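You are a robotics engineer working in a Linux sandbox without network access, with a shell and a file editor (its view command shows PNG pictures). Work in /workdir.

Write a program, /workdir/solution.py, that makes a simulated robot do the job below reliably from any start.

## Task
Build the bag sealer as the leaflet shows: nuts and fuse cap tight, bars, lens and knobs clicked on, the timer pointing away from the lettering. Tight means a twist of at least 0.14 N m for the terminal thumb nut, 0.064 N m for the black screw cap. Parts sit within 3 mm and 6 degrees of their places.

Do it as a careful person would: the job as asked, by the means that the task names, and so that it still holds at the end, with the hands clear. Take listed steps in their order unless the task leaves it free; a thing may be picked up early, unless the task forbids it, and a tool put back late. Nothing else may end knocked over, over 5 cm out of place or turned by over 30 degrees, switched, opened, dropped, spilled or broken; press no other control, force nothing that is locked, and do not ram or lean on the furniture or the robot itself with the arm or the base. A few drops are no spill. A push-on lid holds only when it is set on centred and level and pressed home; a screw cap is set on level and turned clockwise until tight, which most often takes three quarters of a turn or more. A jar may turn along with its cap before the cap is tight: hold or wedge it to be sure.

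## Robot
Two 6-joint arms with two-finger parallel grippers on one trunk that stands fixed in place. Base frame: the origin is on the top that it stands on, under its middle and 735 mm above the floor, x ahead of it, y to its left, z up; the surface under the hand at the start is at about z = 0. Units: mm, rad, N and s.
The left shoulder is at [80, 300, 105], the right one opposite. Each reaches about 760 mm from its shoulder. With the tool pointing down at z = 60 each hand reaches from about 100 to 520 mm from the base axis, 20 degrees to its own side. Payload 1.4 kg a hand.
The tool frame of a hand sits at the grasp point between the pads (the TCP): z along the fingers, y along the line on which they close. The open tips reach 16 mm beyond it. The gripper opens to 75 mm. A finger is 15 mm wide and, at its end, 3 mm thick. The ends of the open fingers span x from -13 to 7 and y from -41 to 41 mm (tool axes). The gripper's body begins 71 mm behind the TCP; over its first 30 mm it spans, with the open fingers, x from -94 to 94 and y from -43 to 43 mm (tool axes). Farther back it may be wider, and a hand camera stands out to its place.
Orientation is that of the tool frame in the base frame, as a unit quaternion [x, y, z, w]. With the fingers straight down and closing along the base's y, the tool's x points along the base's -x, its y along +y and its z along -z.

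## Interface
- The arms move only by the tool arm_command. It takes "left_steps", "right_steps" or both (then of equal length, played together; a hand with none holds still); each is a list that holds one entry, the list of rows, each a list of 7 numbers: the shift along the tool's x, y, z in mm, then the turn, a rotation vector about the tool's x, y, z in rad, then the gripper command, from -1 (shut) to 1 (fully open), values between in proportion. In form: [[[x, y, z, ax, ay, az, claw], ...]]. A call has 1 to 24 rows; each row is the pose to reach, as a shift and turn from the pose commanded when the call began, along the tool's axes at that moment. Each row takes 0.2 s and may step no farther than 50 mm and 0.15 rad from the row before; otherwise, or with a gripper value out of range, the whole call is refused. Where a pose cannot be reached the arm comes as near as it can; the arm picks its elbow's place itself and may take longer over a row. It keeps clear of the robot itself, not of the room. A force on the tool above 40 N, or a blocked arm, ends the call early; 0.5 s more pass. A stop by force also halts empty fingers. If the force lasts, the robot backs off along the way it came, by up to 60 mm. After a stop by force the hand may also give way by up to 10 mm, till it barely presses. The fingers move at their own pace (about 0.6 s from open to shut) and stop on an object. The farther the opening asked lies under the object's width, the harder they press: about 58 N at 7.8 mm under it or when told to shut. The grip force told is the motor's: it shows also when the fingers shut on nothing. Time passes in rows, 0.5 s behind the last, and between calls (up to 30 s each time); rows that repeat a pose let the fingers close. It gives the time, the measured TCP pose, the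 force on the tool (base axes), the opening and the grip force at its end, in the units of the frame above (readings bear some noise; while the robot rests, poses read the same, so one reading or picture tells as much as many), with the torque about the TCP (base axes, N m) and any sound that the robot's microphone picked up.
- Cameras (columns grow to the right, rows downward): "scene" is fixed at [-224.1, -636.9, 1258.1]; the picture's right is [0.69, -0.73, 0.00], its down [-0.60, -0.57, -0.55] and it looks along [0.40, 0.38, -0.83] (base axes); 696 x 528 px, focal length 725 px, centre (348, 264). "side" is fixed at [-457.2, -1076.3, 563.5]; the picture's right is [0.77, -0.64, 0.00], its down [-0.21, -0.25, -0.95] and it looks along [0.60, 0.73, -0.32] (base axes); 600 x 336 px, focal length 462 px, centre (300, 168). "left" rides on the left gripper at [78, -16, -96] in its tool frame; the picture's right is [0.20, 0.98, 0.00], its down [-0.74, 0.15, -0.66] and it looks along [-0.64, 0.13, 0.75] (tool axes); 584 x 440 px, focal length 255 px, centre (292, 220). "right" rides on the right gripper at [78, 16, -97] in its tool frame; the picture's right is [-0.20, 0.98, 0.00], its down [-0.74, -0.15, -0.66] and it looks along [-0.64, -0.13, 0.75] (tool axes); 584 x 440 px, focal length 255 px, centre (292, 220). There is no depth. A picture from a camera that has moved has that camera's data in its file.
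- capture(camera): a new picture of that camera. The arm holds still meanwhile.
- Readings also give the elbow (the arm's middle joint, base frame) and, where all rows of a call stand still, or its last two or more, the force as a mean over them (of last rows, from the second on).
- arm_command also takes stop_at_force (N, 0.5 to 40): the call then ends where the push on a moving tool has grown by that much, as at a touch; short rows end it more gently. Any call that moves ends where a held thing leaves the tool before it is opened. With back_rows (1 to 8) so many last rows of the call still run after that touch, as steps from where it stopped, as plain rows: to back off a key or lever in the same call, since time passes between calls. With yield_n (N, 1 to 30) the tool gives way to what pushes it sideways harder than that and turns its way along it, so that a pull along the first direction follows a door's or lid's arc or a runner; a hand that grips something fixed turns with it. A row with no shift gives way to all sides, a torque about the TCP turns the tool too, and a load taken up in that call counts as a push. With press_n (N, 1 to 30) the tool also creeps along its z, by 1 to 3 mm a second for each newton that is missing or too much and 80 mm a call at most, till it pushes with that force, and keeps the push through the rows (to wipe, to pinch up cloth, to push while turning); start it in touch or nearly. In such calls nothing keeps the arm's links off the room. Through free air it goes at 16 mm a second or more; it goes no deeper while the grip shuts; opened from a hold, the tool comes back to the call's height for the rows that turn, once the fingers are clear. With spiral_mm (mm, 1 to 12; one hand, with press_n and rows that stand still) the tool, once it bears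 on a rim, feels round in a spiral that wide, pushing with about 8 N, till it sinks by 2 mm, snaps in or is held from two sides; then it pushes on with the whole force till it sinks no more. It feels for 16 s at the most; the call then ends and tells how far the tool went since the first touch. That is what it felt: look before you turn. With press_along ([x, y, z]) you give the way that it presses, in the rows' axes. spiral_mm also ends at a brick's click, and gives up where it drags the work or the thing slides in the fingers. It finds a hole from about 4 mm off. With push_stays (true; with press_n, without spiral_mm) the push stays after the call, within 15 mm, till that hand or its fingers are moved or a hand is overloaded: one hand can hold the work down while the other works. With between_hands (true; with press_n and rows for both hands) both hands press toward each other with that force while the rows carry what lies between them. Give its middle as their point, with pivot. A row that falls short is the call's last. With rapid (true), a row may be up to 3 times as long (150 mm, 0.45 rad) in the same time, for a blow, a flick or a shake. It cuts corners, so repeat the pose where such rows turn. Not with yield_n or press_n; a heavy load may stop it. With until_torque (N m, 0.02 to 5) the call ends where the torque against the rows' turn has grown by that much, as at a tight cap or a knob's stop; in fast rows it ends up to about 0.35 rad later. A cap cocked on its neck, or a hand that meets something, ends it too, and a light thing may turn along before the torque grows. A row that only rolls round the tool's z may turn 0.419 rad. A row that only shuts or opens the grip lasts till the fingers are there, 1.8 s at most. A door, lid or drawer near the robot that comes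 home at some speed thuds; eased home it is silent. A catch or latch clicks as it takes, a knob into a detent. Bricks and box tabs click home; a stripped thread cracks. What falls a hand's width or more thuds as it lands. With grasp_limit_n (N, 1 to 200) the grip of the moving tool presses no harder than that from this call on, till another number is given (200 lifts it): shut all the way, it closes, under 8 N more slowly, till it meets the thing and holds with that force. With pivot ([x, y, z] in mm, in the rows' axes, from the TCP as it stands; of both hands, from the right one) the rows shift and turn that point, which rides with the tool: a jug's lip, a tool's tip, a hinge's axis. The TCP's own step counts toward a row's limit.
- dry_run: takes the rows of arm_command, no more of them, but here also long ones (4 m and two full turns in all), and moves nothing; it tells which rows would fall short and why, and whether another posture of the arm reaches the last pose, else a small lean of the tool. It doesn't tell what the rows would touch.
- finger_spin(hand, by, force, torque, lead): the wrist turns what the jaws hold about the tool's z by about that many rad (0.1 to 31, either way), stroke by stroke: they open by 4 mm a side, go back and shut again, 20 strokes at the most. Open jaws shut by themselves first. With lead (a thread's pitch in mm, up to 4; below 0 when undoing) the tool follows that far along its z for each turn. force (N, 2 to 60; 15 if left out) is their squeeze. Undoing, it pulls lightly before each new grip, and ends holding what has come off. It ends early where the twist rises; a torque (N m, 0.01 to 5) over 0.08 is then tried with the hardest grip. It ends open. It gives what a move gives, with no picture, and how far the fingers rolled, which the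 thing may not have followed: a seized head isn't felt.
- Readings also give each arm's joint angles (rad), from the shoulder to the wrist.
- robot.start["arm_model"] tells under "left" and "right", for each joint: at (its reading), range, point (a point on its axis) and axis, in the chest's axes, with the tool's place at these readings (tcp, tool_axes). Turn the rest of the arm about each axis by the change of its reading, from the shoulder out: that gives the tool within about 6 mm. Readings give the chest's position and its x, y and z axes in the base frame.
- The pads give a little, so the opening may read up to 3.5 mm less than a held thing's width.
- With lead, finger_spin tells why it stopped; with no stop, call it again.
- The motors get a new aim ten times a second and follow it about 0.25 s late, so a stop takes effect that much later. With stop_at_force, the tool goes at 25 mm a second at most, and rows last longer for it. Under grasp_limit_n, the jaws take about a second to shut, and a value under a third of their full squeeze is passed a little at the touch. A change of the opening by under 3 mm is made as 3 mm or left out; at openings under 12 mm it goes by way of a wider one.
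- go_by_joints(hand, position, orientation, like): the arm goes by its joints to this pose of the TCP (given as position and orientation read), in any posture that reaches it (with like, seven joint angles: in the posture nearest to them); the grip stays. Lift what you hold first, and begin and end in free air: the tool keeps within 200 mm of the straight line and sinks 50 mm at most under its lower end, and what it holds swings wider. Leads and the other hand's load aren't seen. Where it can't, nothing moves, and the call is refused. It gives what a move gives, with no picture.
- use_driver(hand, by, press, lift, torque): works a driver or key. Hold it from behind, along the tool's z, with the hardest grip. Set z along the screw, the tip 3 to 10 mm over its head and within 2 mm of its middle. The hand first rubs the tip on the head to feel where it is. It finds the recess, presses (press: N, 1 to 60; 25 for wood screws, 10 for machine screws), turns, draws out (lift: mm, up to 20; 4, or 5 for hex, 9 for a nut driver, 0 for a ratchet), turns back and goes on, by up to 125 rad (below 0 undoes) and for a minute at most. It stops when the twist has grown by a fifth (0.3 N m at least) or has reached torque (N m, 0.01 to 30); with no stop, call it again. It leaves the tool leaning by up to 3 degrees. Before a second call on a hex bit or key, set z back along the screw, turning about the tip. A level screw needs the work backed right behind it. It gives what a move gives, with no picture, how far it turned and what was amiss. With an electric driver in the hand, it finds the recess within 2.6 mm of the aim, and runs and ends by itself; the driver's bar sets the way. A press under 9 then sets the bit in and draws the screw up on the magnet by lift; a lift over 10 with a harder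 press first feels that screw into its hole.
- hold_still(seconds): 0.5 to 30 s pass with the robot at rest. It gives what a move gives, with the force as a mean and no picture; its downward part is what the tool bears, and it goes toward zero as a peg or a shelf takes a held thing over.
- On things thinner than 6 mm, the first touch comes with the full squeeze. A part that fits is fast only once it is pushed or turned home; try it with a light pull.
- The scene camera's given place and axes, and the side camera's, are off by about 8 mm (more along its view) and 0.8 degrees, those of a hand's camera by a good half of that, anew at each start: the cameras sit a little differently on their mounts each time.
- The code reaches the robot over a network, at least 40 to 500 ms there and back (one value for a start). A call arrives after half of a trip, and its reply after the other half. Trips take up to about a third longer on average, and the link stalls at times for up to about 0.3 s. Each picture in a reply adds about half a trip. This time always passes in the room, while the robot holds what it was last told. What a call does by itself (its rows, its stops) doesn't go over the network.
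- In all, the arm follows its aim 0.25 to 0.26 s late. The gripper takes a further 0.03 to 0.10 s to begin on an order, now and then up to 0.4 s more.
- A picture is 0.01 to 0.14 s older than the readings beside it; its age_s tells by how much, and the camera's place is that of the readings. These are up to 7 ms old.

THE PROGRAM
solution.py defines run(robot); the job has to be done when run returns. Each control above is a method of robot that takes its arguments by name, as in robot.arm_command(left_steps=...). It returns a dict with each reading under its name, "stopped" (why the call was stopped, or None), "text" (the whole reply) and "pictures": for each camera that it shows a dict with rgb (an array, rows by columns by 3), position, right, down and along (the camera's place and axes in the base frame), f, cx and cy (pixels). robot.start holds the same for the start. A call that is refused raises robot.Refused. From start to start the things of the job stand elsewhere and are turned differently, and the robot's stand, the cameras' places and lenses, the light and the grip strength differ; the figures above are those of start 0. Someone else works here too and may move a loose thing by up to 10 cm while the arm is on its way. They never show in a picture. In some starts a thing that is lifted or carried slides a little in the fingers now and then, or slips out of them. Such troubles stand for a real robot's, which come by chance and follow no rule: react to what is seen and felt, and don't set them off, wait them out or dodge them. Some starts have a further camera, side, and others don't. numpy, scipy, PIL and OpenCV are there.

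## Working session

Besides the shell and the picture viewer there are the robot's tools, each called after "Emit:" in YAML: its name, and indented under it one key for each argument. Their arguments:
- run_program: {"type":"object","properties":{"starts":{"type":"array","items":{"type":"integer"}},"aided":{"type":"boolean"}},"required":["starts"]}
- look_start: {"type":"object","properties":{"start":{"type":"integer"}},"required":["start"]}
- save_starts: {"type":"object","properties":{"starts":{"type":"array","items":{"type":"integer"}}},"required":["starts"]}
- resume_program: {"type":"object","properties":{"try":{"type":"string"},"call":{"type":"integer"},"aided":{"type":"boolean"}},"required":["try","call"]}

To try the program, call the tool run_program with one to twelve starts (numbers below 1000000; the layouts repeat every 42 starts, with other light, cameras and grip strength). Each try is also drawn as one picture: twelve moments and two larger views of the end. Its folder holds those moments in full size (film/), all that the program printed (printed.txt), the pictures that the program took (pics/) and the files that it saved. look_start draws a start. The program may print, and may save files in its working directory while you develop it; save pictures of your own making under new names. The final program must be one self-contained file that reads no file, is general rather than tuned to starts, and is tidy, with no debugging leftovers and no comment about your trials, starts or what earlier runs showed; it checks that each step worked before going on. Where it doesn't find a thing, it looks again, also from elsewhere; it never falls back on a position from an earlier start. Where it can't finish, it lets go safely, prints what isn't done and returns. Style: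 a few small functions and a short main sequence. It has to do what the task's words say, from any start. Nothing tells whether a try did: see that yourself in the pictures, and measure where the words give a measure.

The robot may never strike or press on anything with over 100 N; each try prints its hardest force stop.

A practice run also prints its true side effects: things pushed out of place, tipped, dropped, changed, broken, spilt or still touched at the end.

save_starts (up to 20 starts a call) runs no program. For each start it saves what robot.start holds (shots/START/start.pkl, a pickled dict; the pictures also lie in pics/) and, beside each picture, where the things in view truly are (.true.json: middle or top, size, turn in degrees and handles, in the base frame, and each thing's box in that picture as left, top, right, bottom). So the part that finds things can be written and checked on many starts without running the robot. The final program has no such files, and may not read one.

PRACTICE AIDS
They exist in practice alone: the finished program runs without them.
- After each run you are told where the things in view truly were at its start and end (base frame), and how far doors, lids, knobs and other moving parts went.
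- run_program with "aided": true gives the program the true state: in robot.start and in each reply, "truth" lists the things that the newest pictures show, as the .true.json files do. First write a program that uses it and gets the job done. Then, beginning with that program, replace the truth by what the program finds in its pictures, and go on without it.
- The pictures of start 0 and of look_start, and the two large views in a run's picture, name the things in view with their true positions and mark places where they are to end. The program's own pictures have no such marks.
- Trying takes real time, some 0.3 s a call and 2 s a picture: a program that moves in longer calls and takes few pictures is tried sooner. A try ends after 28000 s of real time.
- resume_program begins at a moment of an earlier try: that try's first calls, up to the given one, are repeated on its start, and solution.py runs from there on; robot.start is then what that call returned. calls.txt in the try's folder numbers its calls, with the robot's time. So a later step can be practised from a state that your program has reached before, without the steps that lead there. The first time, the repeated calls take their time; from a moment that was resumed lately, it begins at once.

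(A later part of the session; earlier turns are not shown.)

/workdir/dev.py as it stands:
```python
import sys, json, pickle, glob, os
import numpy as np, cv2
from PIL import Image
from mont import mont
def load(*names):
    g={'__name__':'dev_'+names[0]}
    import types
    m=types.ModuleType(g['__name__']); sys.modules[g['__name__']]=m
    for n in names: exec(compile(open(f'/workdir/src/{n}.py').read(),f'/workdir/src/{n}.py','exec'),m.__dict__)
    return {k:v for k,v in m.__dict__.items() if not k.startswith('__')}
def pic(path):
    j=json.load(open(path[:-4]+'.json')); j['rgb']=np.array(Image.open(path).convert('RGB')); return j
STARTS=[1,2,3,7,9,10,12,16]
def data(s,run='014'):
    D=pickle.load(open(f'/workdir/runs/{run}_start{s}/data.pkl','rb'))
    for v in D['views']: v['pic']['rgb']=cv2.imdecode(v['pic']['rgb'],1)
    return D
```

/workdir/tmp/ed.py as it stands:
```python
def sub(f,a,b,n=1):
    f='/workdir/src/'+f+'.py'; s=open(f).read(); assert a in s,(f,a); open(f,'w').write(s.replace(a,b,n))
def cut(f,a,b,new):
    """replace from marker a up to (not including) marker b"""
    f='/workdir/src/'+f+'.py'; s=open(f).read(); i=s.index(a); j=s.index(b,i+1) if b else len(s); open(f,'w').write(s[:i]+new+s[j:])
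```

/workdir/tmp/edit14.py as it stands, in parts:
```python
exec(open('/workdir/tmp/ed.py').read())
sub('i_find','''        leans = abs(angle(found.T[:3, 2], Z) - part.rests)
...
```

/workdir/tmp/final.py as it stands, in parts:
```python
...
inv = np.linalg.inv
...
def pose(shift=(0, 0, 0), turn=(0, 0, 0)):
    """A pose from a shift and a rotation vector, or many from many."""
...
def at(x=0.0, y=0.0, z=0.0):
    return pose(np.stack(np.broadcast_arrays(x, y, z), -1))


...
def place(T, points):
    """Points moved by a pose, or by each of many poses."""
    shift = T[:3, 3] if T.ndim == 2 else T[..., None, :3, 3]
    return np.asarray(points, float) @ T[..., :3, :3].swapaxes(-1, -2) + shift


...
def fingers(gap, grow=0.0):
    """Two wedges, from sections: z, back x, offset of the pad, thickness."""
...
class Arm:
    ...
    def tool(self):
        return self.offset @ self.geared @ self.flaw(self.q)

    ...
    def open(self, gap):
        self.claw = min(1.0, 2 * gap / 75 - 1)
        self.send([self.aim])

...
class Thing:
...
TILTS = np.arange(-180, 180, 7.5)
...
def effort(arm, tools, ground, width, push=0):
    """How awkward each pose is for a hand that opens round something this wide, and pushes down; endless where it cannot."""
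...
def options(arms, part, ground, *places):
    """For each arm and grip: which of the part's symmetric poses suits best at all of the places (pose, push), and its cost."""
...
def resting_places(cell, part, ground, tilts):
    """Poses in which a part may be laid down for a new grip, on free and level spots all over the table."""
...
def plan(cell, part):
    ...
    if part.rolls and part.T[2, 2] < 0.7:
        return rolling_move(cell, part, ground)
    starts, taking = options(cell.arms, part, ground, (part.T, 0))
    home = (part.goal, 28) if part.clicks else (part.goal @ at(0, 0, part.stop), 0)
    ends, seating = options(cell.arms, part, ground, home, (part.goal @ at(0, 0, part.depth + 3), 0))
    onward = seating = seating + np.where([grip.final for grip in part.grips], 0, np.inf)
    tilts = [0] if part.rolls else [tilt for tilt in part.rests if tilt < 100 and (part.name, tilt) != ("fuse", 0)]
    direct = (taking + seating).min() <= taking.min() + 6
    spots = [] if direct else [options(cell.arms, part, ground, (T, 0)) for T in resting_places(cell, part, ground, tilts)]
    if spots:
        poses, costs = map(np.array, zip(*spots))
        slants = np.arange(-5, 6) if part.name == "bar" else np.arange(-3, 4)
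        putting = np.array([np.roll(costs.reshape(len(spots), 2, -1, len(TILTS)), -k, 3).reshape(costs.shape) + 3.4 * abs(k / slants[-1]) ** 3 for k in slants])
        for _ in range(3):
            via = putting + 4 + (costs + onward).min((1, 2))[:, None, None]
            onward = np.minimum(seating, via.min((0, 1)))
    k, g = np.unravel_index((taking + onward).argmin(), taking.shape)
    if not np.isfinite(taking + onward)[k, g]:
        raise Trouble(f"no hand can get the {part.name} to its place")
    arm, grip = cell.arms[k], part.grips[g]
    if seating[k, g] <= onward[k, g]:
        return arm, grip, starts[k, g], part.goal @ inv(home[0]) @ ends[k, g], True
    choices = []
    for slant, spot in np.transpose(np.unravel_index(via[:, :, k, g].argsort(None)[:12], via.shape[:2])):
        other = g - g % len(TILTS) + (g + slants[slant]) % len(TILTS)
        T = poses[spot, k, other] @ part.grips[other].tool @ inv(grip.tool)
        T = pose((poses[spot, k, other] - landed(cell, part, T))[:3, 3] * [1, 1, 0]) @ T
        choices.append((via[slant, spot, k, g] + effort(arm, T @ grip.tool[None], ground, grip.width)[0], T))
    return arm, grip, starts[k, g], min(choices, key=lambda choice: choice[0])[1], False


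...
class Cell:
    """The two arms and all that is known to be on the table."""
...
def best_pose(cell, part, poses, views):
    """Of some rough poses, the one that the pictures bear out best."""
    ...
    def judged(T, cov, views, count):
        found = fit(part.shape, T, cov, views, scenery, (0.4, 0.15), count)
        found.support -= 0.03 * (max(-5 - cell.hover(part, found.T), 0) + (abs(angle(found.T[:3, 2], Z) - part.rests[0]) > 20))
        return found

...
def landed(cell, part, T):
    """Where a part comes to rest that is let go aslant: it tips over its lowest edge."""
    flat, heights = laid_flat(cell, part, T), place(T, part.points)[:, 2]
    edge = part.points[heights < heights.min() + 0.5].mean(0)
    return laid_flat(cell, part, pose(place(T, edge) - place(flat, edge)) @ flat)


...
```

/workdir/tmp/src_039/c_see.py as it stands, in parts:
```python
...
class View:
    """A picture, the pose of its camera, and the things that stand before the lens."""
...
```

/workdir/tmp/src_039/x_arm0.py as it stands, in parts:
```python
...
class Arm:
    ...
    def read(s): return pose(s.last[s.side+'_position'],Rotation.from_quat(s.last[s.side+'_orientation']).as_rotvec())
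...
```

```bash
cd /workdir && ls runs/040_start195/ | grep -E "lever" | tr '\n' ' '; cat sn.py | head -30; grep -E "^plan lever|== lever|TROUBLE.*(lever|pin)|  inspect .*" runs/040_start203/log.txt | tail -12 | cut -c1-150
```

```text
s161_p_lever.pkl s162_p_lever.pkl s163_p_lever.pkl s164_m_lever.pkl s165_m_lever.pkl s166_p_lever.pkl s167_p_lever.pkl s168_p_lever.pkl s169_m_lever.pkl s170_m_lever.pkl s171_m_lever.pkl s172_m_lever.pkl s173_m_lever.pkl s174_m_lever.pkl s175_m_lever.pkl s176_m_lever.pkl s177_m_lever.pkl s178_m_lever.pkl s179_m_lever.pkl s180_m_lever.pkl s181_m_lever.pkl s182_m_lever.pkl s183_r_lever.pkl s228_p_lever.pkl s229_p_lever.pkl s230_p_lever.pkl s231_m_lever.pkl s232_m_lever.pkl s233_m_lever.pkl s234_m_lever.pkl s235_m_lever.pkl s236_m_lever.pkl s237_m_lever.pkl s238_m_lever.pkl import sys; sys.path.insert(0,'/workdir')
from dev import *
globals().update(load('a_geom','c_see','d_models','x_dev'))
def show(f,w=110,scale=2,plain=False):
    d=pickle.load(open(f,'rb')); rgb=cv2.imdecode(d['rgb'],1)[...,::-1]
    v=View(dict(rgb=rgb,f=254.9,cx=292,cy=220),np.ones(3),d['T'],[(fingers(d['gap'],.7),inv(d['mount']))]); v.rgb=rgb.astype(np.float32)
    items=[(SHAPES.get(n) or body_shape(),T) for n,T in d['items']]
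    sh,T=items[0]; c=place(T,(sh.points.min(0)+sh.points.max(0))/2)
    im=draw(v,[] if plain else items,scale,around(v,c,w),others=items); cv2.putText(im,f.split('/')[-2][-4:]+' '+f.split('/')[-1][:-4],(2,12),0,.45,(255,255,0)); return im
if __name__=='__main__':
    import argparse
    a=argparse.ArgumentParser(); a.add_argument('f',nargs='+'); a.add_argument('-c',type=int,default=4); a.add_argument('-w',type=int,default=100); a.add_argument('-s',type=int,default=2); a.add_argument('-p',action='store_true')
    a=a.parse_args(); mont([show(f,a.w,a.s,a.p) for f in a.f],a.c)
  inspect 0.69 0.67 [-0.6  0.4 -0.1 -0.4 -0.   0. ] [-0.9  0.2 -0.2 -0.7  0.3  0.2]
  inspect 0.62 0.63 [-0.2  0.  -0.   0.  -0.3 -0. ] [-3.4  0.2  1.7 -0.4  2.3 -0.1]
  inspect 0.63 0.65 [ 0.7 -0.5  6.   0.3 -0.1  0. ] [ 0.3 -0.5  6.   0.1  0.8 -0.2]
  inspect 0.61 0.61 [ 0.2 -0.3 -0.2 -0.6  0.4 -0. ] [ 0.  -0.4  2.   4.1  0.   0.6]
== lever t 1666.7 cpu 234
plan lever left take 0.7 on 1.7 direct 2.5 spots 0 contact [60.   0.   3.5] tilt -7.5 inset 11
  inspect 0.58 0.59 [-1.6 -0.1  4.4 -0.4  2.1  0.7] [-0.7  0.7  1.5 -1.   1.7  0.6]
plan lever right take 1.7 on 1.6 direct 3.2 spots 0 contact [60.   0.   3.5] tilt -45.0 inset 7
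TROUBLE the lever does not come over its place
plan lever left take 1.6 on 2.2 direct 3.8 spots 0 contact [60.   0.   3.5] tilt 7.5 inset 7
  inspect 0.58 0.57 [-0.2  0.5 -0.2  0.2 -0.1  0.2] [-0.2  0.8 -1.2  0.9 -0.4  0.1]
  inspect 0.70 0.72 [-0.8 -0.   0.6 -1.  -1.5 -0.1] [ 1.3 -0.5  3.2 -1.9 -2.2 -0.7]
```

```bash
cd /workdir && python3 - <<'E'
exec(open('/workdir/tmp/ed.py').read())
cut('g_plan', "    spots = [] if direct else [options(", "    k, g = np.unravel_index((taking + onward).argmin()", '''    spots = [] if direct else list(resting_places(cell, part, ground, tilts))
    if spots:
        costs = np.array([options(cell.arms, part, ground, (T, 0))[1] for T in spots])
        slants, grips = np.arange(-5, 6) if part.name == "bar" else np.arange(-3, 4), np.arange(len(part.grips))[:, None]
        slanted, extra = grips - grips % len(TILTS) + (grips + slants) % len(TILTS), 4 + 3.4 * abs(slants / slants[-1]) ** 3
        putting = np.array([(cost[:, slanted] + extra).min(2) for cost in costs])
        for _ in range(3):
            later = (costs + onward).min((1, 2))
            onward = np.minimum(seating, (putting + later[:, None, None]).min(0))
''')
cut('g_plan', "    choices = []\n    for slant, spot in", "    return arm, grip, starts[k, g], min(choices", '''    via, choices = costs[:, k, slanted[g]] + extra + later[:, None], []
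    for spot, slant in np.transpose(np.unravel_index(via.argsort(None)[:12], via.shape)):
        lying = options(cell.arms, part, ground, (spots[spot], 0))[0][k, slanted[g, slant]]
        T = lying @ part.grips[slanted[g, slant]].tool @ inv(grip.tool)
        T = pose((lying - landed(cell, part, T))[:3, 3] * [1, 1, 0]) @ T
        choices.append((via[spot, slant] + effort(arm, T @ grip.tool[None], ground, grip.width)[0], T))
''')
E
python3 mkfinal.py tmp/final.py && (timeout 200 python3 tmp/tplan.py tmp/final.py runs/040_start199/survey1.pkl > tmp/tplan.out 2>&1 &) ; cd runs/040_start195; python3 ../../sn.py $(for n in 163 165 166 168 169 170 175 176 178 180 182 183 230 231 233 238; do ls $PWD/s${n}_*; done) -w 170 -s 1 -c 4 2>&1 | tail -3; ls -la /workdir/tmp/m.png
```

```text
1936 lines; longest 151
-rw-r--r-- 1 agent agent 1500267 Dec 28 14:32 /workdir/tmp/m.png
```

View /workdir/tmp/m.png

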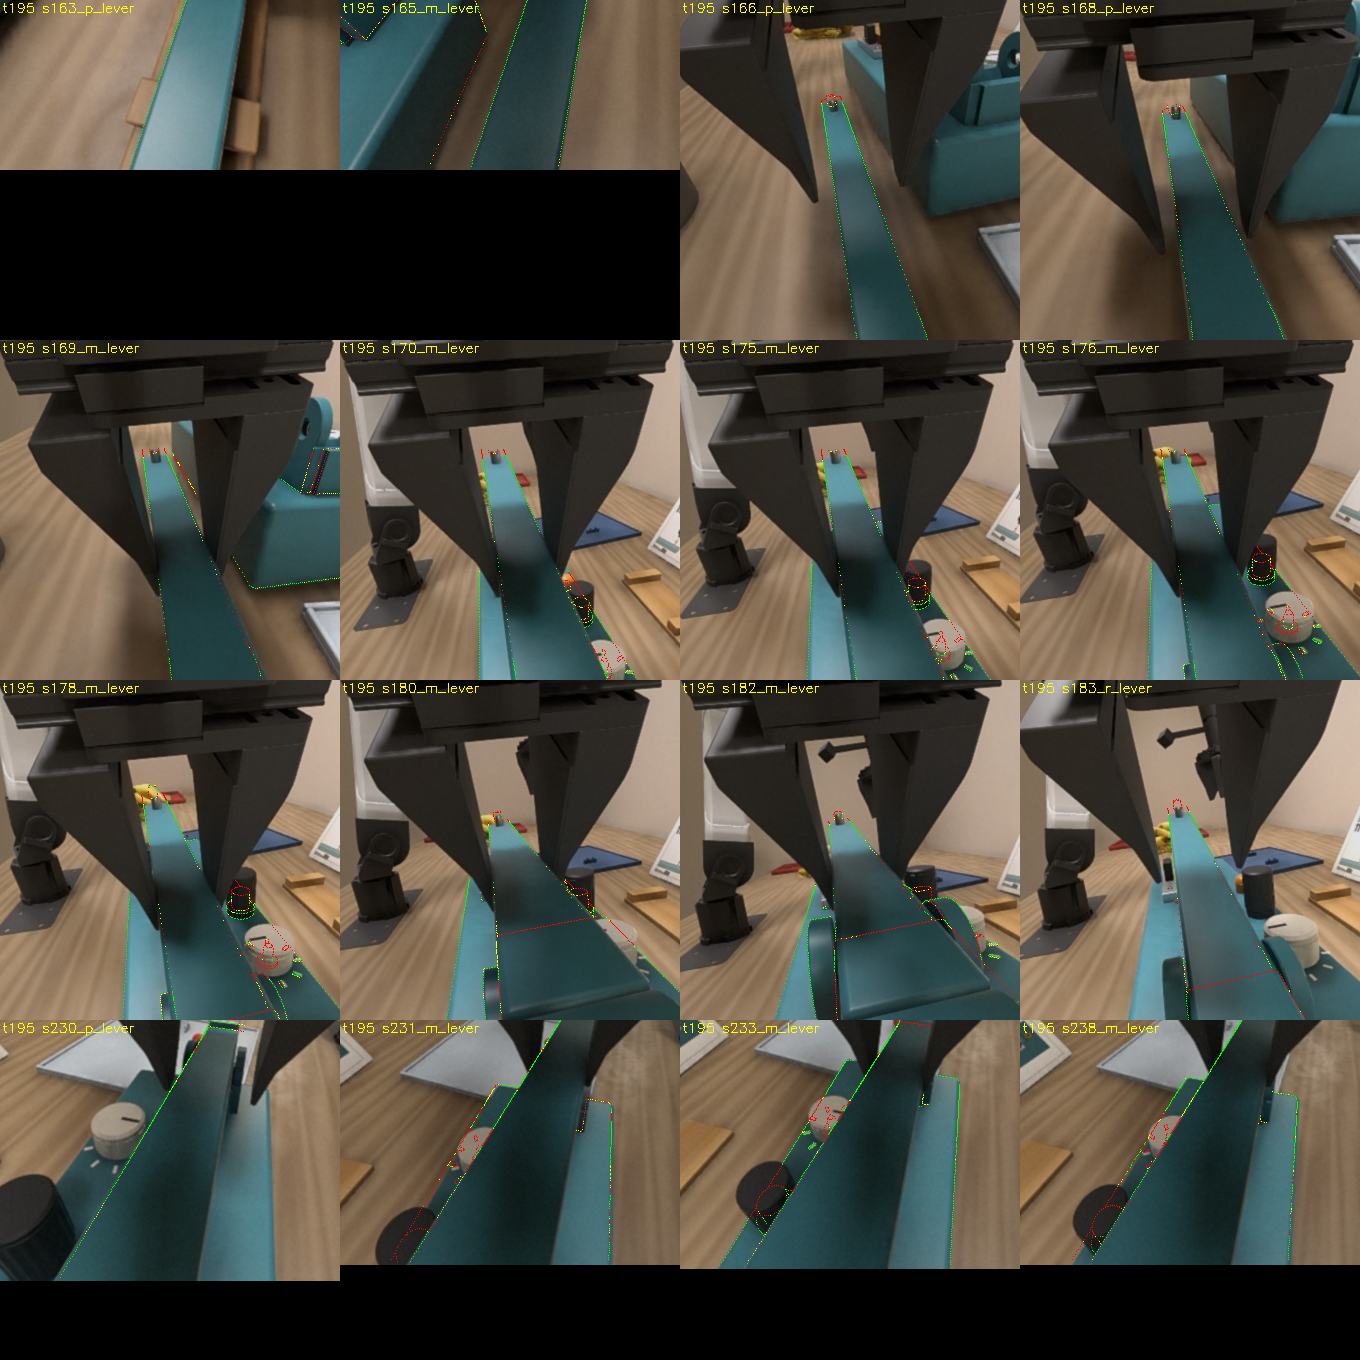

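```bash
cd /workdir; cat tmp/tplan.out; awk '/^== lever/{exit} 1' runs/040_start195/log.txt | grep -E "lever|TROUBLE|^body|calibrated|way " | cut -c1-140; awk '/^== lever/{p=1} p' runs/040_start195/log.txt | grep -E "measure|SLID|see h|plan" | head -22 | cut -c1-140;  cd runs/040_start195; python3 ../../sn.py $(for n in 161 163 164 165 166 169; do ls $PWD/s${n}_*; done) -w 600 -s 1 -c 3
```

```text
body 0.64 [264. 122.] -90
  way body ['0.239', '0.719']
calibrated 0.7148133608668894
calibrated 0.7610704802442699
  way tray ['0.541', '0.476']
  way tray ['0.595', '0.550']
    lever 0.74 3 0.74 bur 0.00 [429.  109.9  29.3] 0
      down lever True 0.3 0.9  0.75 0.76
TROUBLE the fingers did not get round the strip
body 0.63 [254. 118.] -87
calibrated 0.6615304558469899
calibrated 0.7587895177540295
    still lever 0.75
      down lever True 0.7 0.8  0.75 0.75
TROUBLE the cover is not where it was
body 0.64 [256. 118.] -87
calibrated 0.6456823255148914
calibrated 0.7542188863853683
    still lever 0.75
      down lever True 1.0 0.4  0.75 0.75
body 0.57 [256. 120.] -87
calibrated 0.5334178085935364
calibrated 0.723086104321891
    still lever 0.75
      down lever True 0.4 0.5  0.75 0.75
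TROUBLE the timer is not to be seen
body 0.57 [254. 118.] -87
calibrated 0.5212185122081188
calibrated 0.7276419846111959
    lever 0.63 7 0.63 bur 0.00 [433.9  73.5  29.6] 4
      down lever True 3.6 0.8  0.63 0.63
plan lever left take 2.5 on 6.6 direct 12.7 spots 6 contact [40.   0.   3.5] tilt 0.0 inset 7
    see h40 [66.2] [-0.8 -2.2  1.7 -0.1  0.2 -0.4] miss [-0.7  3.4 38.4 -0.4 -0.2  0.2]
    see h14 [65.4 60.4] [-2.1 -1.7  3.4 -0.2  0.5 -0.3] miss [-0.5 -1.3 12.8  0.2 -0.7  0. ]
    see h0 [66.5 62.8 62.5] [-2.8 -2.   2.7 -0.4  0.4 -0.3] miss [-0.4 -0.7  1.4  0.  -0.2  0.1]
    measure 0.56 [-0.3 -0.3  1.4 -0.6 -1.1  0.4]
    measure 0.53 [-0.3 -0.3  1.7 -1.1 -0.1  0.2]
plan lever right take 0.3 on 0.9 direct 1.2 spots 0 contact [60.   0.   3.5] tilt -15.0 inset 7
    see h40 [62.4] [-1.5 -2.1  0.2 -6.9  1.8  0.4] miss [11.9  0.2 40.1  6.5  1.5 -2.2]
    see h14 [62.2 58. ] [-0.8 -2.  -0.8 -6.9  1.5  0.1] miss [ 3.2  2.2 14.5  0.3  0.2  0. ]
    see h0 [55.8 59.9 53.3] [  1.9  -3.3  -4.8 -11.4  -0.    0.4] miss [-1.7 -0.3  3.7  4.5 -1.8 -1.3]
    measure 0.52 [-1.1  0.1 -2.1 -0.2 -0.7  0. ]
    measure 0.47 [-0.6 -0.6 -2.4 -1.2 -0.9 -0.2]
    measure 0.47 [-1.7 -0.5 -0.7 -1.1 -1.9 -0.2]
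    measure 0.47 [-1.8 -0.5 -0.7 -1.1 -2.  -0.2]
    measure 0.46 [-1.8 -0.5 -0.8 -1.  -2.  -0.3]
    measure 0.47 [-1.9 -0.5 -0.8 -1.1 -2.  -0.2]
    measure 0.47 [-0.8 -0.5 -0.7 -1.1 -2.  -0.3]
    measure 0.49 [-1.3 -0.5 -0.6 -1.  -2.  -0.3]
    measure 0.48 [-0.9 -0.5 -0.7 -1.1 -2.  -0.2]
    measure 0.45 [ 0.2 -0.6 -1.3 -0.6  2.3 -0.5]
    measure 0.20 [ 1.1 -0.3  1.  -1.1  3.8 -0.3]
    SLID 0.32 [-0.6 -0.5 -0.8 -1.5  8.6 -0.1]
```

View /workdir/tmp/m.png

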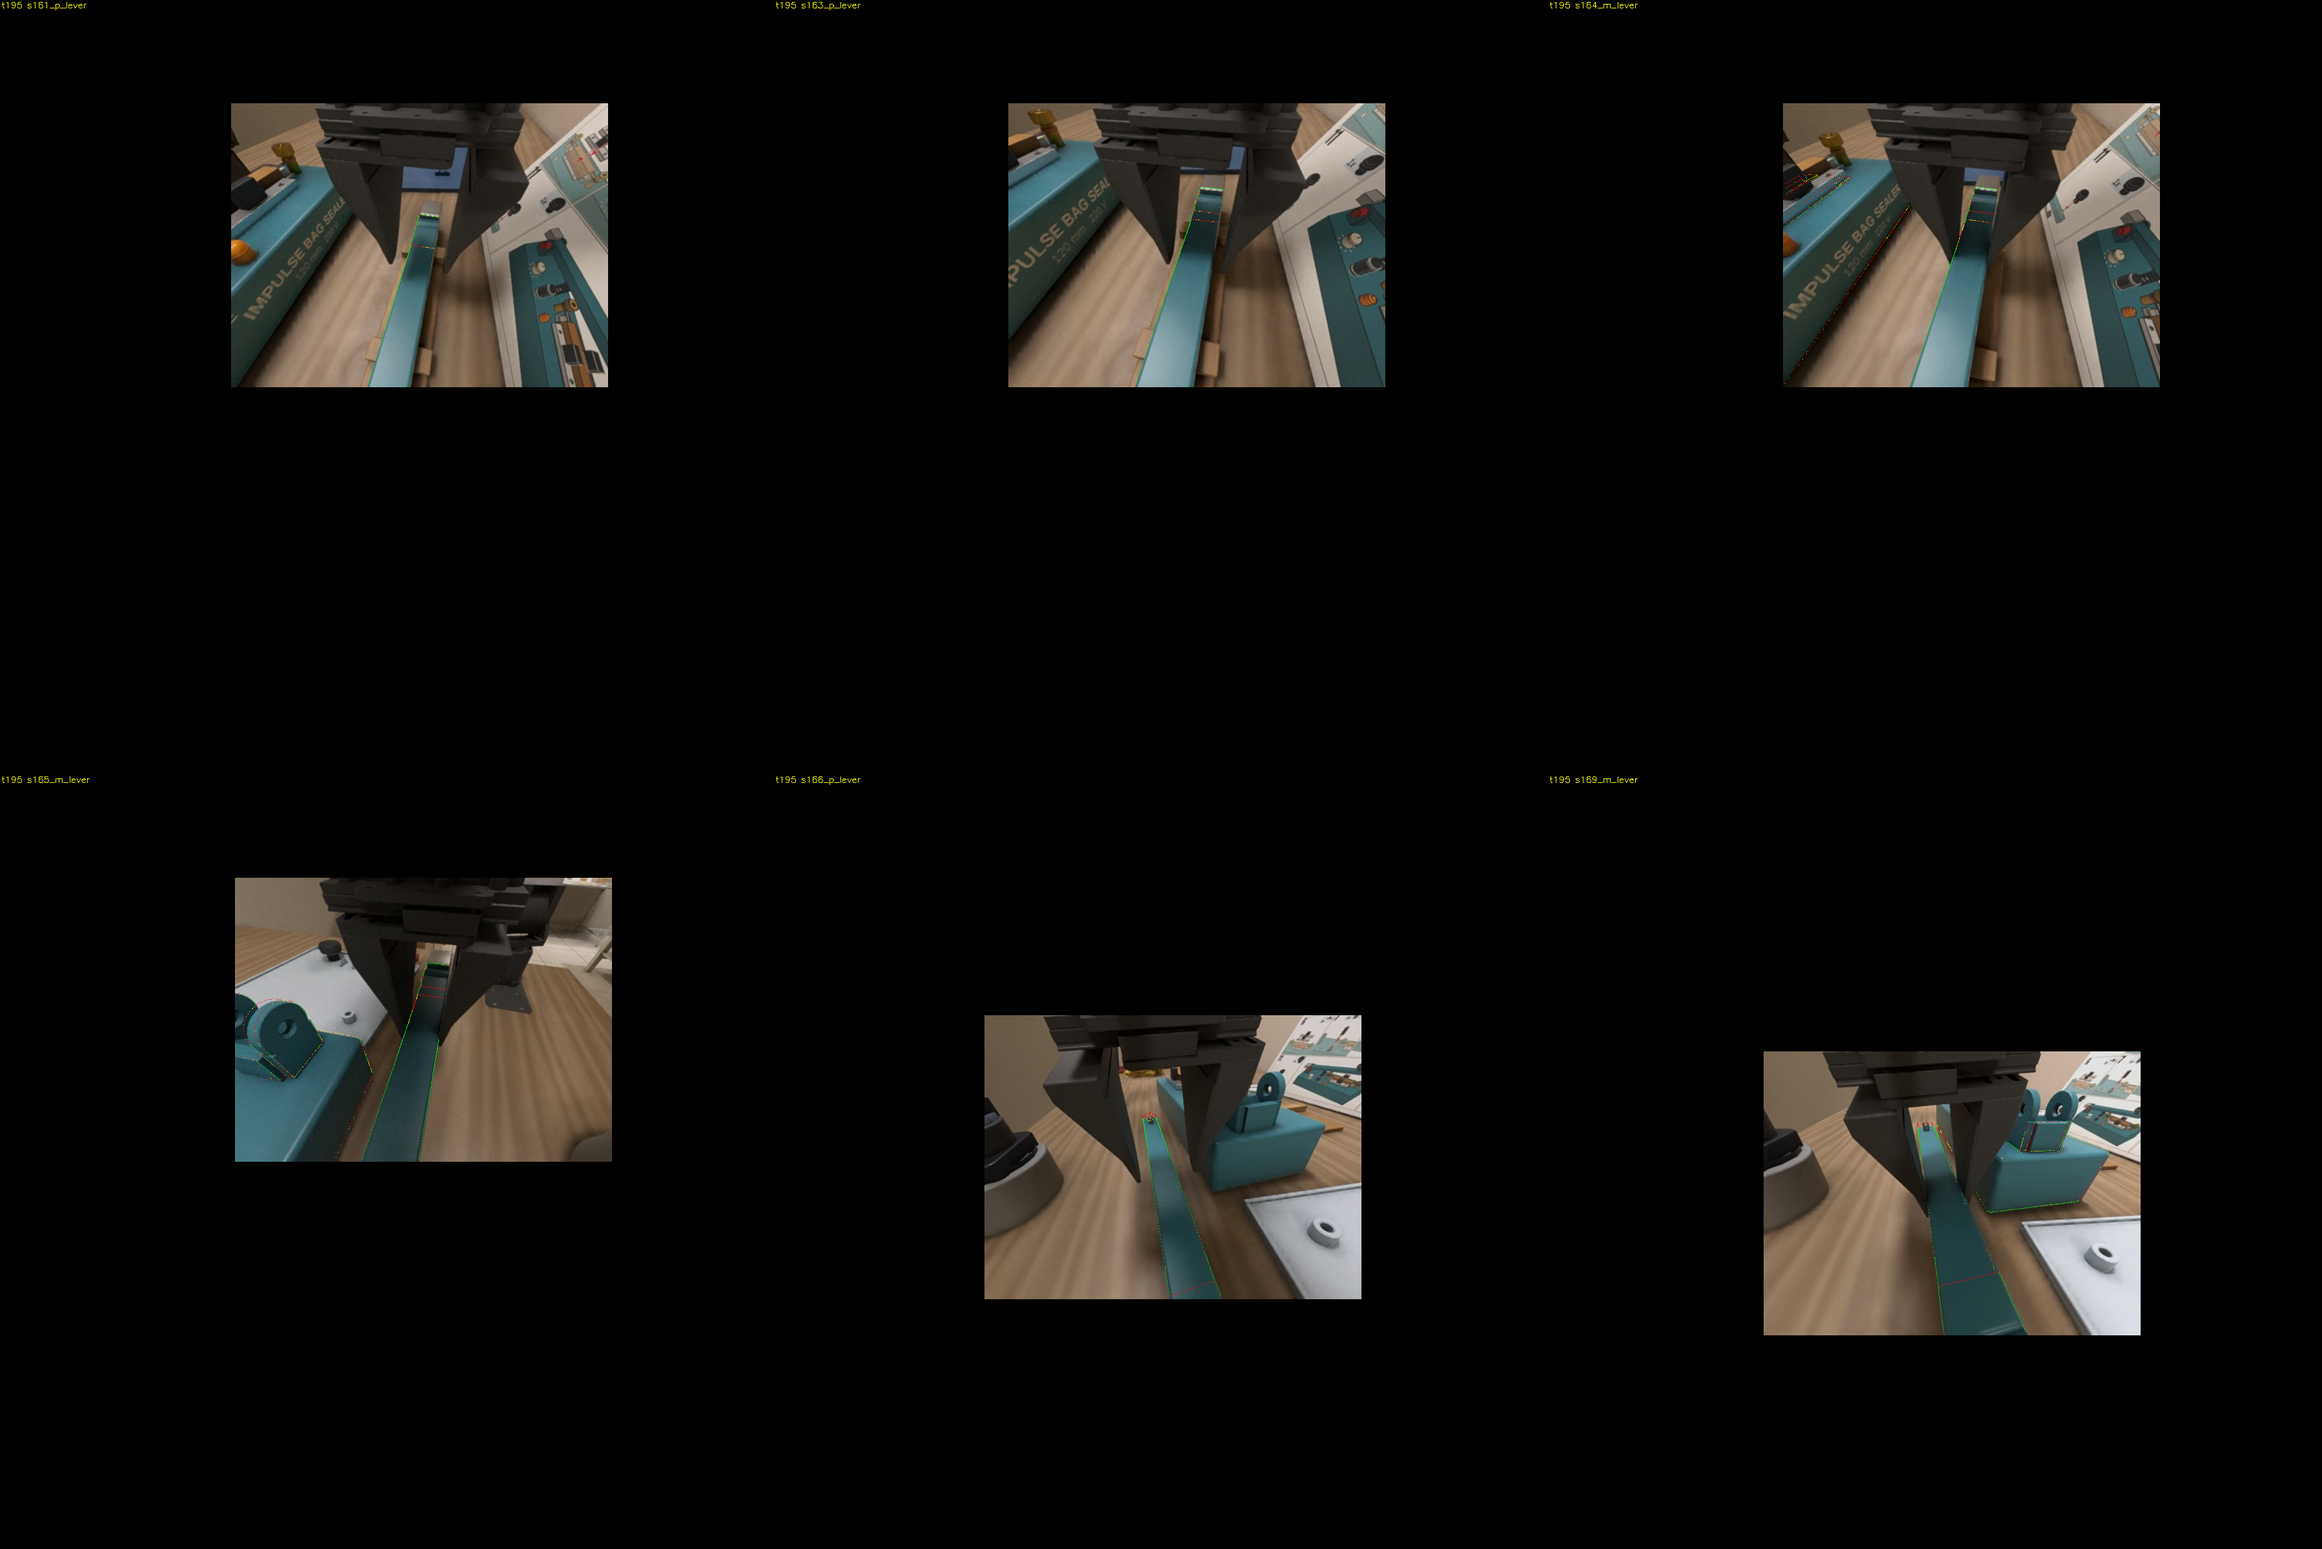

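```bash
cd /workdir && sed -n 95,258p src/i_find.py; sed -n 282,304p src/i_find.py
```

```text
    if fits[1].support > fits[0].support:
        thing.T = thing.T @ turn(Z, 180)


def facing(views, T, things, count):
    """The nearest views that show a place."""
    point = T[:3, 3] + 6 * Z
    views = [view for view in views if view.pixels(point)[1] and view.cast(things, point[None])[0][0] > -8]
    return sorted(views, key=lambda view: norm(view.T[:3, 3] - point))[:count]


def sparkle(view):
    """A view that shows how much fine detail there is at each pixel."""
    blue, view = np.log(view.rgb[..., 2:].repeat(3, 2) + 15), copy.copy(view)
    view.rgb = cv2.GaussianBlur(abs(blue - cv2.GaussianBlur(blue, (0, 0), 2)), (0, 0), 2)
    return view


def still_there(cell, part, views):
    """Whether the views show a part about where it was last seen. A small one that has given trouble may lie there in any way."""
    if part.T is not None and part.tries and part.round:
        others = [at(0, 0, -cell.hover(part, T)) @ T for T in at(*place(part.T, part.middle)[:2]) @ lying(part)]
        part.T = best_pose(cell, part, [part.T, *others], views).T
    views = [] if part.T is None else facing(views, part.T @ pose(part.middle), cell.scenery(part), 6)
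    found = views and fit(part.shape, part.T, doubt(2, 3, pose(part.middle)), views, cell.scenery(part), (0.4, 0.15), 300)
    if found: log('    still',part.name,'%.2f'%found.support)
    part.T = found.T if found and found.support > part.sure else None
    return part.T is not None


def clues(cell, views):
    """A function that maps how well a colour shows at a height over the furniture; at height 0, how much glitter there is."""
    level, leaflet = cell.level(FLOOR), cell.obstacles[-1]
    beyond, aside = np.moveaxis(place(inv(leaflet.T), FLOOR), 2, 0)[:2]
    out = (beyond > -12) & (abs(aside) < 235) | (GRID[..., 0] < 114) & (abs(abs(GRID[..., 1]) - 300) < 108)
    backdrops = {WOOD: level != 6, TEAL: level > 6, **{colour: Ground([tray]).heights(GRID, 12) > 0 for colour, tray in zip((BLUE, GREY), cell.trays)}}

    @functools.cache
    def layer(height):
        screens = [(thing.shape, thing.T) for thing in (cell.body, cell.lever, leaflet) if thing.T is not None]
        return mosaic(views if height else [sparkle(view) for view in views], np.maximum(level - 6, 0) + (height or 20), screens)

    @functools.cache
    def evidence(height, colour):
        if not height:
            return ~out * np.minimum(layer(0)[..., 0] / 0.15, 1) * (layer(0)[..., 0] < 1)
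        plain = [where * likeness(layer(height), tone) for tone, where in backdrops.items()]
        red, tray = np.minimum(layer(height)[..., 0], 255), backdrops[GREY]
        plain[-1] *= (red > 85) & (red < 1.1 * cv2.medianBlur(np.uint8(np.where(tray, red, np.median(red[tray]))), 31))
        return ~out * (1 - np.max(plain, 0)) / (1 + (mismatch(layer(height), colour) / 2.5) ** 2)

    return evidence


def guesses(cell, part, evidence):
    """Two rounds of rough poses for a part, a few for each spot: at its seat or on free ground, and among the other things."""
    ground, level, height = cell.ground(), cell.level(FLOOR), SEEK_AT[part.name]
    free = Ground([cell.body]).heights(GRID, 4) <= np.maximum(level + 1, DECK - 5)
    free = free & (cell.ground(cell.body, *cell.trays).heights(GRID, 4) == 0)
    if height < 10:
        free = free * np.where(ground.heights(GRID, 12) > level + 2, 0.35, 1)
    twins = Ground([thing for thing in cell.things() if thing.name == part.name]).heights(GRID, 4) > 0
    least = np.ones((1, 1) if part.name in ("strip", "fuse", "spring") else (3, 3))
    patches = functools.cache(lambda colour: cv2.morphologyEx(np.float32(evidence(height, colour)), cv2.MORPH_OPEN, least))
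    spots = lambda mask: matches(part.outline, lying(part), lambda colour: np.float32(patches(colour) * mask), 9)
    perch = 0 if part.handled else part.perches[0]
    laid = lambda T: at(0, 0, perch - cell.hover(part, T)) @ T
    seated = [[part.goal @ at(0, 0, z) for z in (0, part.stop, part.depth)]] if part.handled and part.base.T is not None else []
    yield itertools.chain(seated, ([laid(T) for T in poses[:26]] for _, poses in spots(free)))
    yield ([U for T in poses[:13] for U in (laid(T), ground.drop(part, T))] for _, poses in spots(~twins))


def buried(part, T, ground):
    """The share of a part that a pose away from its seat puts inside other things."""
    points = place(T, part.points)
    seated = part.handled and part.base.T is not None and norm((T - part.goal)[:3, 3]) < part.depth + 3
    return 0.0 if seated else (points[:, 2] < ground.heights(points, 0) - 4).mean()


def search(cell, part, views, evidence):
    """Gives a part the best pose that the first fruitful round of guesses leads to."""
    best, ground = -np.inf, cell.ground()
    for rounds in guesses(cell, part, evidence):
        for poses in rounds:
            found = best_pose(cell, part, poses, views)
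            found.support -= buried(part, found.T, ground)
            merit = found.support - 0.1 * sum(norm(spot - place(found.T, part.middle)) < 15 for spot in part.missed)
            log('   ',part.name,'%.2f'%merit,len(poses),'%.2f'%found.support,'bur %.2f'%buried(part,found.T,ground),place(found.T,part.middle),'%.0f'%angle(found.T[:3,2],Z))
            if found.support > part.sure and merit > best:
                best, part.T = merit, found.T
            if best > part.sure + 0.15:
                return
        if best > part.sure:
            return


def seek(cell, wanted, views):
    """Finds these parts in the views. Those that don't show are left without a pose."""
    evidence = clues(cell, views)
    order = lambda part: (part is not cell.lever, not part.tries, list(SEEK_AT).index(part.name))
    for part in sorted([part for part in wanted if not still_there(cell, part, views)], key=order):
        search(cell, part, views, evidence)
        if part is cell.lever and cell.rest.T is None:
            cell.rest.T = part.T
    for part in wanted:
        if part.T is not None:
            settle_down(cell, part, facing(views, part.T @ pose(part.middle), cell.scenery(part), 6) or views[:1])


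def lying(part):
    """The ways in which a part may lie, about the spot that shows best."""
    tilts = {"nut": (0, 46, 90, 180), "lever": (0, 90, -90, 180), "fuse": (90,)}.get(part.name, part.rests)
    if (part.rolls or part.name == "pin") and not part.handled:
        tilts = tilts[:1]
    spot, step = {"pin": (9 * Z, 15), "bar": (21 * Z, 6), "lever": (139 * X, 6)}.get(part.name, (part.middle, 30 if part.round else 6))
    yaws = lambda tilt: range(0, 360 if tilt % 180 or part.name == "lever" else 1 if part.round else 180, step)
    return [turn(Z, yaw) @ turn(X, tilt) @ pose(-spot) for tilt in tilts for yaw in yaws(tilt)]


def best_pose(cell, part, poses, views):
    """Of some rough poses, the one that the pictures bear out best."""
    scenery, middle = cell.scenery(part), pose(part.middle)
    views = facing(views, poses[0] @ middle, scenery, 6)
    if not views:
        return Fit(None, 0.0, T=poses[0])
    cov = doubt((2.5, 2.5, 2) if part.round else (8, 2.5, 2.5), (10, 10, 0.01) if part.round else (4, 1.5, 4), middle)

    def judged(T, cov, views, count):
        found = fit(part.shape, T, cov, views, scenery, (0.4, 0.15), count)
        found.support -= 0.03 * (max(-5 - cell.hover(part, found.T), 0) + (abs(angle(found.T[:3, 2], Z) - part.rests[0]) > 20))
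        return found

    fits = sorted((judged(T, cov, views[:4], 80 if part.round else 200) for T in poses), key=lambda found: -found.support)
    return max((judged(found.T, cov / 2, views, 300) for found in fits[:3]), key=lambda found: found.support)


def settle_down(cell, part, views):
    """Tells which way a part points, and lays it exactly on what is under it unless it leans."""
    turn_round(part, views)
    T, centre = laid_flat(cell, part, part.T), place(part.T, part.middle)
    free, flat = (fit(part.shape, U, doubt(*size, inv(U) @ pose(centre)), views, cell.scenery(part), (1.0, 0.3), 300)
                  for U, size in ((part.T, (1, 1)), (T, ((4, 4, 0.01), (0.01, 0.01, 1)))))
    lean, shift = angle(T[2, :3], part.T[2, :3]), norm(place(T, part.middle) - centre)
    favour = 0.2 if lean < 3 else {"pin": 0.02, "spring": 0.15}.get(part.name, 0.07)
    part.steady = shift < 6 and lean < 24 and flat.support > free.support - favour
    log('      down',part.name,part.steady,'%.1f %.1f  %.2f %.2f'%(angle(T[2, :3], part.T[2, :3]),norm(T[:3, 3] - part.T[:3, 3]),free.support,flat.support))
    part.T = pointed(part, flat.T if part.steady else free.T, views)


def laid_flat(cell, part, T):
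    """The nearest pose in which a part rests on what is under it."""
    side, centre = unit(T[2, :3] * [part.round, 1, 0] + 1e-6 * Y), place(T, part.middle)
    up = T[:3, :3] @ max((np.sin(tilt) * side + np.cos(tilt) * Z for tilt in rad(part.rests)), key=lambda up: up @ T[2, :3])
    T = pose(centre, unit(np.cross(up, Z)) * rad(angle(up, Z))) @ pose(-centre) @ T
    return at(0, 0, min(np.subtract(part.perches, cell.hover(part, T)), key=abs)) @ T


def landed(cell, part, T):
    """Where a part comes to rest that is let go aslant: it tips over its lowest edge."""
    flat, heights = laid_flat(cell, part, T), place(T, part.points)[:, 2]
    edge = part.points[heights < heights.min() + 0.5].mean(0)
    return laid_flat(cell, part, pose(place(T, edge) - place(flat, edge)) @ flat)




def boss(part, T, views):
    """How well the views bear out a nut in about this pose, by its edges and by the dark bore in its nearer end; and the pose."""
    found = fit(part.shape, T, doubt(1.5, 3, pose(part.middle)), views, slack=(0.4, 0.15), count=300)
    rings, score = np.multiply.outer([4.6, 1.8, 0.9], CIRCLE), found.support
    for view, step in zip(views, found.steps):
        end_on = unit(view.T[:3, 3] - T[:3, 3]) @ T[:3, 2]
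        light = view.brightness(place(moved(T, step), rings + 14 * (end_on > 0) * Z))
        score += 0.15 * np.clip(3 * abs(end_on) - 0.75, 0, 1) * (np.median(light[0]) - np.median(light[1:])) / len(views)
    return score, found.T


def turn_round(part, views):
    """Turns the pose of a part end over end if its bore or boss shows at the other end. True if it does so."""
    if part.name not in (*RIMS, "nut"):
        return False
    judge, centre = (boss, 9.25 * Z) if part.name == "nut" else (bore, part.middle)
    (own, _), (other, T) = (judge(part, T, views) for T in (part.T, part.T @ pose(2 * centre) @ turn(X, 180)))
    log('      bore',part.name,'%.3g %.3g'%(own,other))
    if other > own:
        part.T = T
    return other > own
```

```bash
cd /workdir && cat tmp/tplan.out; python3 - <<'E'
exec(open('/workdir/tmp/ed.py').read())
sub('i_find', '''    return max((judged(found.T, cov / 2, views, 300) for found in fits[:3]), key=lambda found: found.support)
''', '''    best = max((judged(found.T, cov / 2, views, 300) for found in fits[:3]), key=lambda found: found.support)
    # the lever's long sides fit anywhere along it, and only its ends tell its place
    shifts = range(-48, 49, 8) if part.hinged and best.support > 0.3 else ()
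    return max([best, *(judged(best.T @ at(shift), cov / 2, views, 300) for shift in shifts)], key=lambda found: found.support)
''')
sub('i_find', '''        part.T = best_pose(cell, part, [part.T, *others], views).T
''', '''        part.T = best_pose(cell, part, [part.T, *others], views).T
    elif part.T is not None and part.hinged:
        part.T = best_pose(cell, part, [part.T], views).T
''')
E
python3 mkfinal.py tmp/final.py; grep -n -A16 "^class View" src/c_see.py; cat > tmp/tlever.py <<'E'
import sys,time,pickle,glob,importlib.util,cv2
spec=importlib.util.spec_from_file_location('S',sys.argv[1]); S=importlib.util.module_from_spec(spec); sys.modules['S']=S; spec.loader.exec_module(S)
import numpy as np
np.set_printoptions(suppress=True,precision=1,linewidth=200)
class R: start=pickle.load(open(sorted(glob.glob('/workdir/shots/*/start.pkl'))[0],'rb'))
for d in sys.argv[2:]:
    P=pickle.load(open(d,'rb')); c=S.Cell(R); c.body.T=P['body']; c.rest.T=P['rest']
    for t,T in zip(c.trays,P['trays']): t.T=T
    c.obstacles.append(S.Thing('leaflet',S.LEAFLET,P['leaflet']))
    for p,(done,T) in zip(c.parts,P['parts']): p.T,p.done=T,done
    V=[]
    for jpg,T,mount,side in P['views']:
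        v=S.View(dict(rgb=cv2.imdecode(jpg,1)[...,::-1],f=254.9,cx=292,cy=220),np.ones(3)/.8,T,[(S.fingers(75,.7),S.inv(mount))]); V.append(v)
    L=c.lever
    if L.T is None: L.T=L.goal
    t=time.process_time(); old=L.T; f=S.best_pose(c,L,[old],V)
    print(d[5:],'was',S.place(old,L.middle),'now',S.place(f.T,L.middle),'%.2f'%f.support,'cpu %.1f'%(time.process_time()-t),flush=True)
E
timeout 100 python3 tmp/tlever.py tmp/final.py runs/040_start195/survey{1,4,5,6,7}.pkl runs/040_start{181,182,192,194,196,198,200,201,202,203}/survey1.pkl runs/040_start203/survey2.pkl; cat tmp/tplan.out
```

```text
1941 lines; longest 151
46:class View:
47-    """A picture, the pose of its camera, and the things that stand before the lens."""
48-
49-    def __init__(self, picture, gain, T, near=()):
50-        self.rgb = cv2.GaussianBlur(picture["rgb"].astype(np.float32), (0, 0), 0.6) * gain.astype(np.float32)
51-        self.f, self.centre = picture["f"], np.array([picture["cx"], picture["cy"]]) - 0.5
52-        self.size = np.array(self.rgb.shape[1::-1]) * [1, 0.76]
53-        self.T, self.near = T, list(near)
54-
55-    def pixels(self, points):
56-        """The pixels of points in the base frame, and whether the picture takes them in."""
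57-        C = place(inv(self.T), points)
58-        uv = self.f * C[..., :2] / np.maximum(C[..., 2:], 5.0) + self.centre
59-        return uv, (C[..., 2] > 20) & (uv > 3).all(-1) & (uv < self.size - 4).all(-1)
60-
61-    def colours(self, uv):
62-        uv = uv.astype(np.float32)
040_start195/survey1.pkl was [429.3 109.7  30.3] now [429.4 110.   29.2] 0.74 cpu 6.5
040_start195/survey4.pkl was [429.9 109.1  30.3] now [430.  109.2  29.6] 0.73 cpu 6.1
040_start195/survey5.pkl was [433.8  72.6  30.3] now [434.2 106.4  29.5] 0.75 cpu 5.7
040_start195/survey6.pkl was [246.3  93.  117.8] now [246.1  57.5 112.2] 0.59 cpu 6.6
040_start195/survey7.pkl was [243.3  85.  113.5] now [244.1  53.8 110.5] 0.56 cpu 5.9
040_start181/survey1.pkl was [423.3  17.7  30.3] now [423.   17.8  29.2] 0.73 cpu 5.7
040_start182/survey1.pkl was [468.5  62.1  30.3] now [468.3  62.3  30.2] 0.74 cpu 5.5
040_start192/survey1.pkl was [424.6   9.5  30.3] now [424.4   9.4  29.7] 0.74 cpu 5.2
040_start194/survey1.pkl was [456.2  -8.7  30.3] now [456.1  -8.   30.1] 0.73 cpu 5.3
040_start196/survey1.pkl was [431.6   5.2  30.3] now [431.4   5.4  29.6] 0.74 cpu 5.5
040_start198/survey1.pkl was [382.8 -51.6  30.3] now [382.6 -51.4  29. ] 0.76 cpu 5.1
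040_start200/survey1.pkl was [442.   70.   30.3] now [441.6  70.2  29.5] 0.74 cpu 6.2
040_start201/survey1.pkl was [438.7  37.3  30.3] now [438.3  37.5  29.4] 0.74 cpu 5.7
040_start202/survey1.pkl was [456.6  79.2  30.3] now [456.4  79.4  30. ] 0.74 cpu 5.0
040_start203/survey1.pkl was [423.   32.8  30.3] now [423.   32.9  29.8] 0.73 cpu 6.0
runs/040_start199/survey1.pkl cpu 45.9 rss MB 97 -> 203 right False [366.    0.    0.1] [-1.  0.  0.] [ 0. -0.  1.] dry [-0.  -0.1 -1. ]
   then left True
```

```bash
cd /workdir && python3 mkfinal.py && wc -l solution.py && python3 -m py_compile solution.py && diff <(cat tmp/final_039.py) solution.py | head -200; python3 -m pyflakes solution.py 2>/dev/null | head
```

```text
1941 lines; longest 151
1941 solution.py
1031c1031
<     spots = [] if direct else [options(cell.arms, part, ground, (T, 0)) for T in resting_places(cell, part, ground, tilts)]
---
>     spots = [] if direct else list(resting_places(cell, part, ground, tilts))
1033,1035c1033,1036
<         poses, costs = map(np.array, zip(*spots))
<         slants = np.arange(-5, 6) if part.name == "bar" else np.arange(-3, 4)
<         putting = np.array([np.roll(costs.reshape(len(spots), 2, -1, len(TILTS)), -k, 3).reshape(costs.shape) + 3.4 * abs(k / slants[-1]) ** 3 for k in slants])
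---
>         costs = np.array([options(cell.arms, part, ground, (T, 0))[1] for T in spots])
>         slants, grips = np.arange(-5, 6) if part.name == "bar" else np.arange(-3, 4), np.arange(len(part.grips))[:, None]
>         slanted, extra = grips - grips % len(TILTS) + (grips + slants) % len(TILTS), 4 + 3.4 * abs(slants / slants[-1]) ** 3
>         putting = np.array([(cost[:, slanted] + extra).min(2) for cost in costs])
1037,1038c1038,1039
<             via = putting + 4 + (costs + onward).min((1, 2))[:, None, None]
<             onward = np.minimum(seating, via.min((0, 1)))
---
>             later = (costs + onward).min((1, 2))
>             onward = np.minimum(seating, (putting + later[:, None, None]).min(0))
1045,1050c1046,1051
<     choices = []
<     for slant, spot in np.transpose(np.unravel_index(via[:, :, k, g].argsort(None)[:12], via.shape[:2])):
<         other = g - g % len(TILTS) + (g + slants[slant]) % len(TILTS)
<         T = poses[spot, k, other] @ part.grips[other].tool @ inv(grip.tool)
<         T = pose((poses[spot, k, other] - landed(cell, part, T))[:3, 3] * [1, 1, 0]) @ T
<         choices.append((via[slant, spot, k, g] + effort(arm, T @ grip.tool[None], ground, grip.width)[0], T))
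---
>     via, choices = costs[:, k, slanted[g]] + extra + later[:, None], []
>     for spot, slant in np.transpose(np.unravel_index(via.argsort(None)[:12], via.shape)):
>         lying = options(cell.arms, part, ground, (spots[spot], 0))[0][k, slanted[g, slant]]
>         T = lying @ part.grips[slanted[g, slant]].tool @ inv(grip.tool)
>         T = pose((lying - landed(cell, part, T))[:3, 3] * [1, 1, 0]) @ T
>         choices.append((via[spot, slant] + effort(arm, T @ grip.tool[None], ground, grip.width)[0], T))
1358a1360,1361
>     elif part.T is not None and part.hinged:
>         part.T = best_pose(cell, part, [part.T], views).T
1467c1470,1473
<     return max((judged(found.T, cov / 2, views, 300) for found in fits[:3]), key=lambda found: found.support)
---
>     best = max((judged(found.T, cov / 2, views, 300) for found in fits[:3]), key=lambda found: found.support)
>     # the lever's long sides fit anywhere along it, and only its ends tell its place
>     shifts = range(-48, 49, 8) if part.hinged and best.support > 0.3 else ()
>     return max([best, *(judged(best.T @ at(shift), cov / 2, views, 300) for shift in shifts)], key=lambda found: found.support)
```

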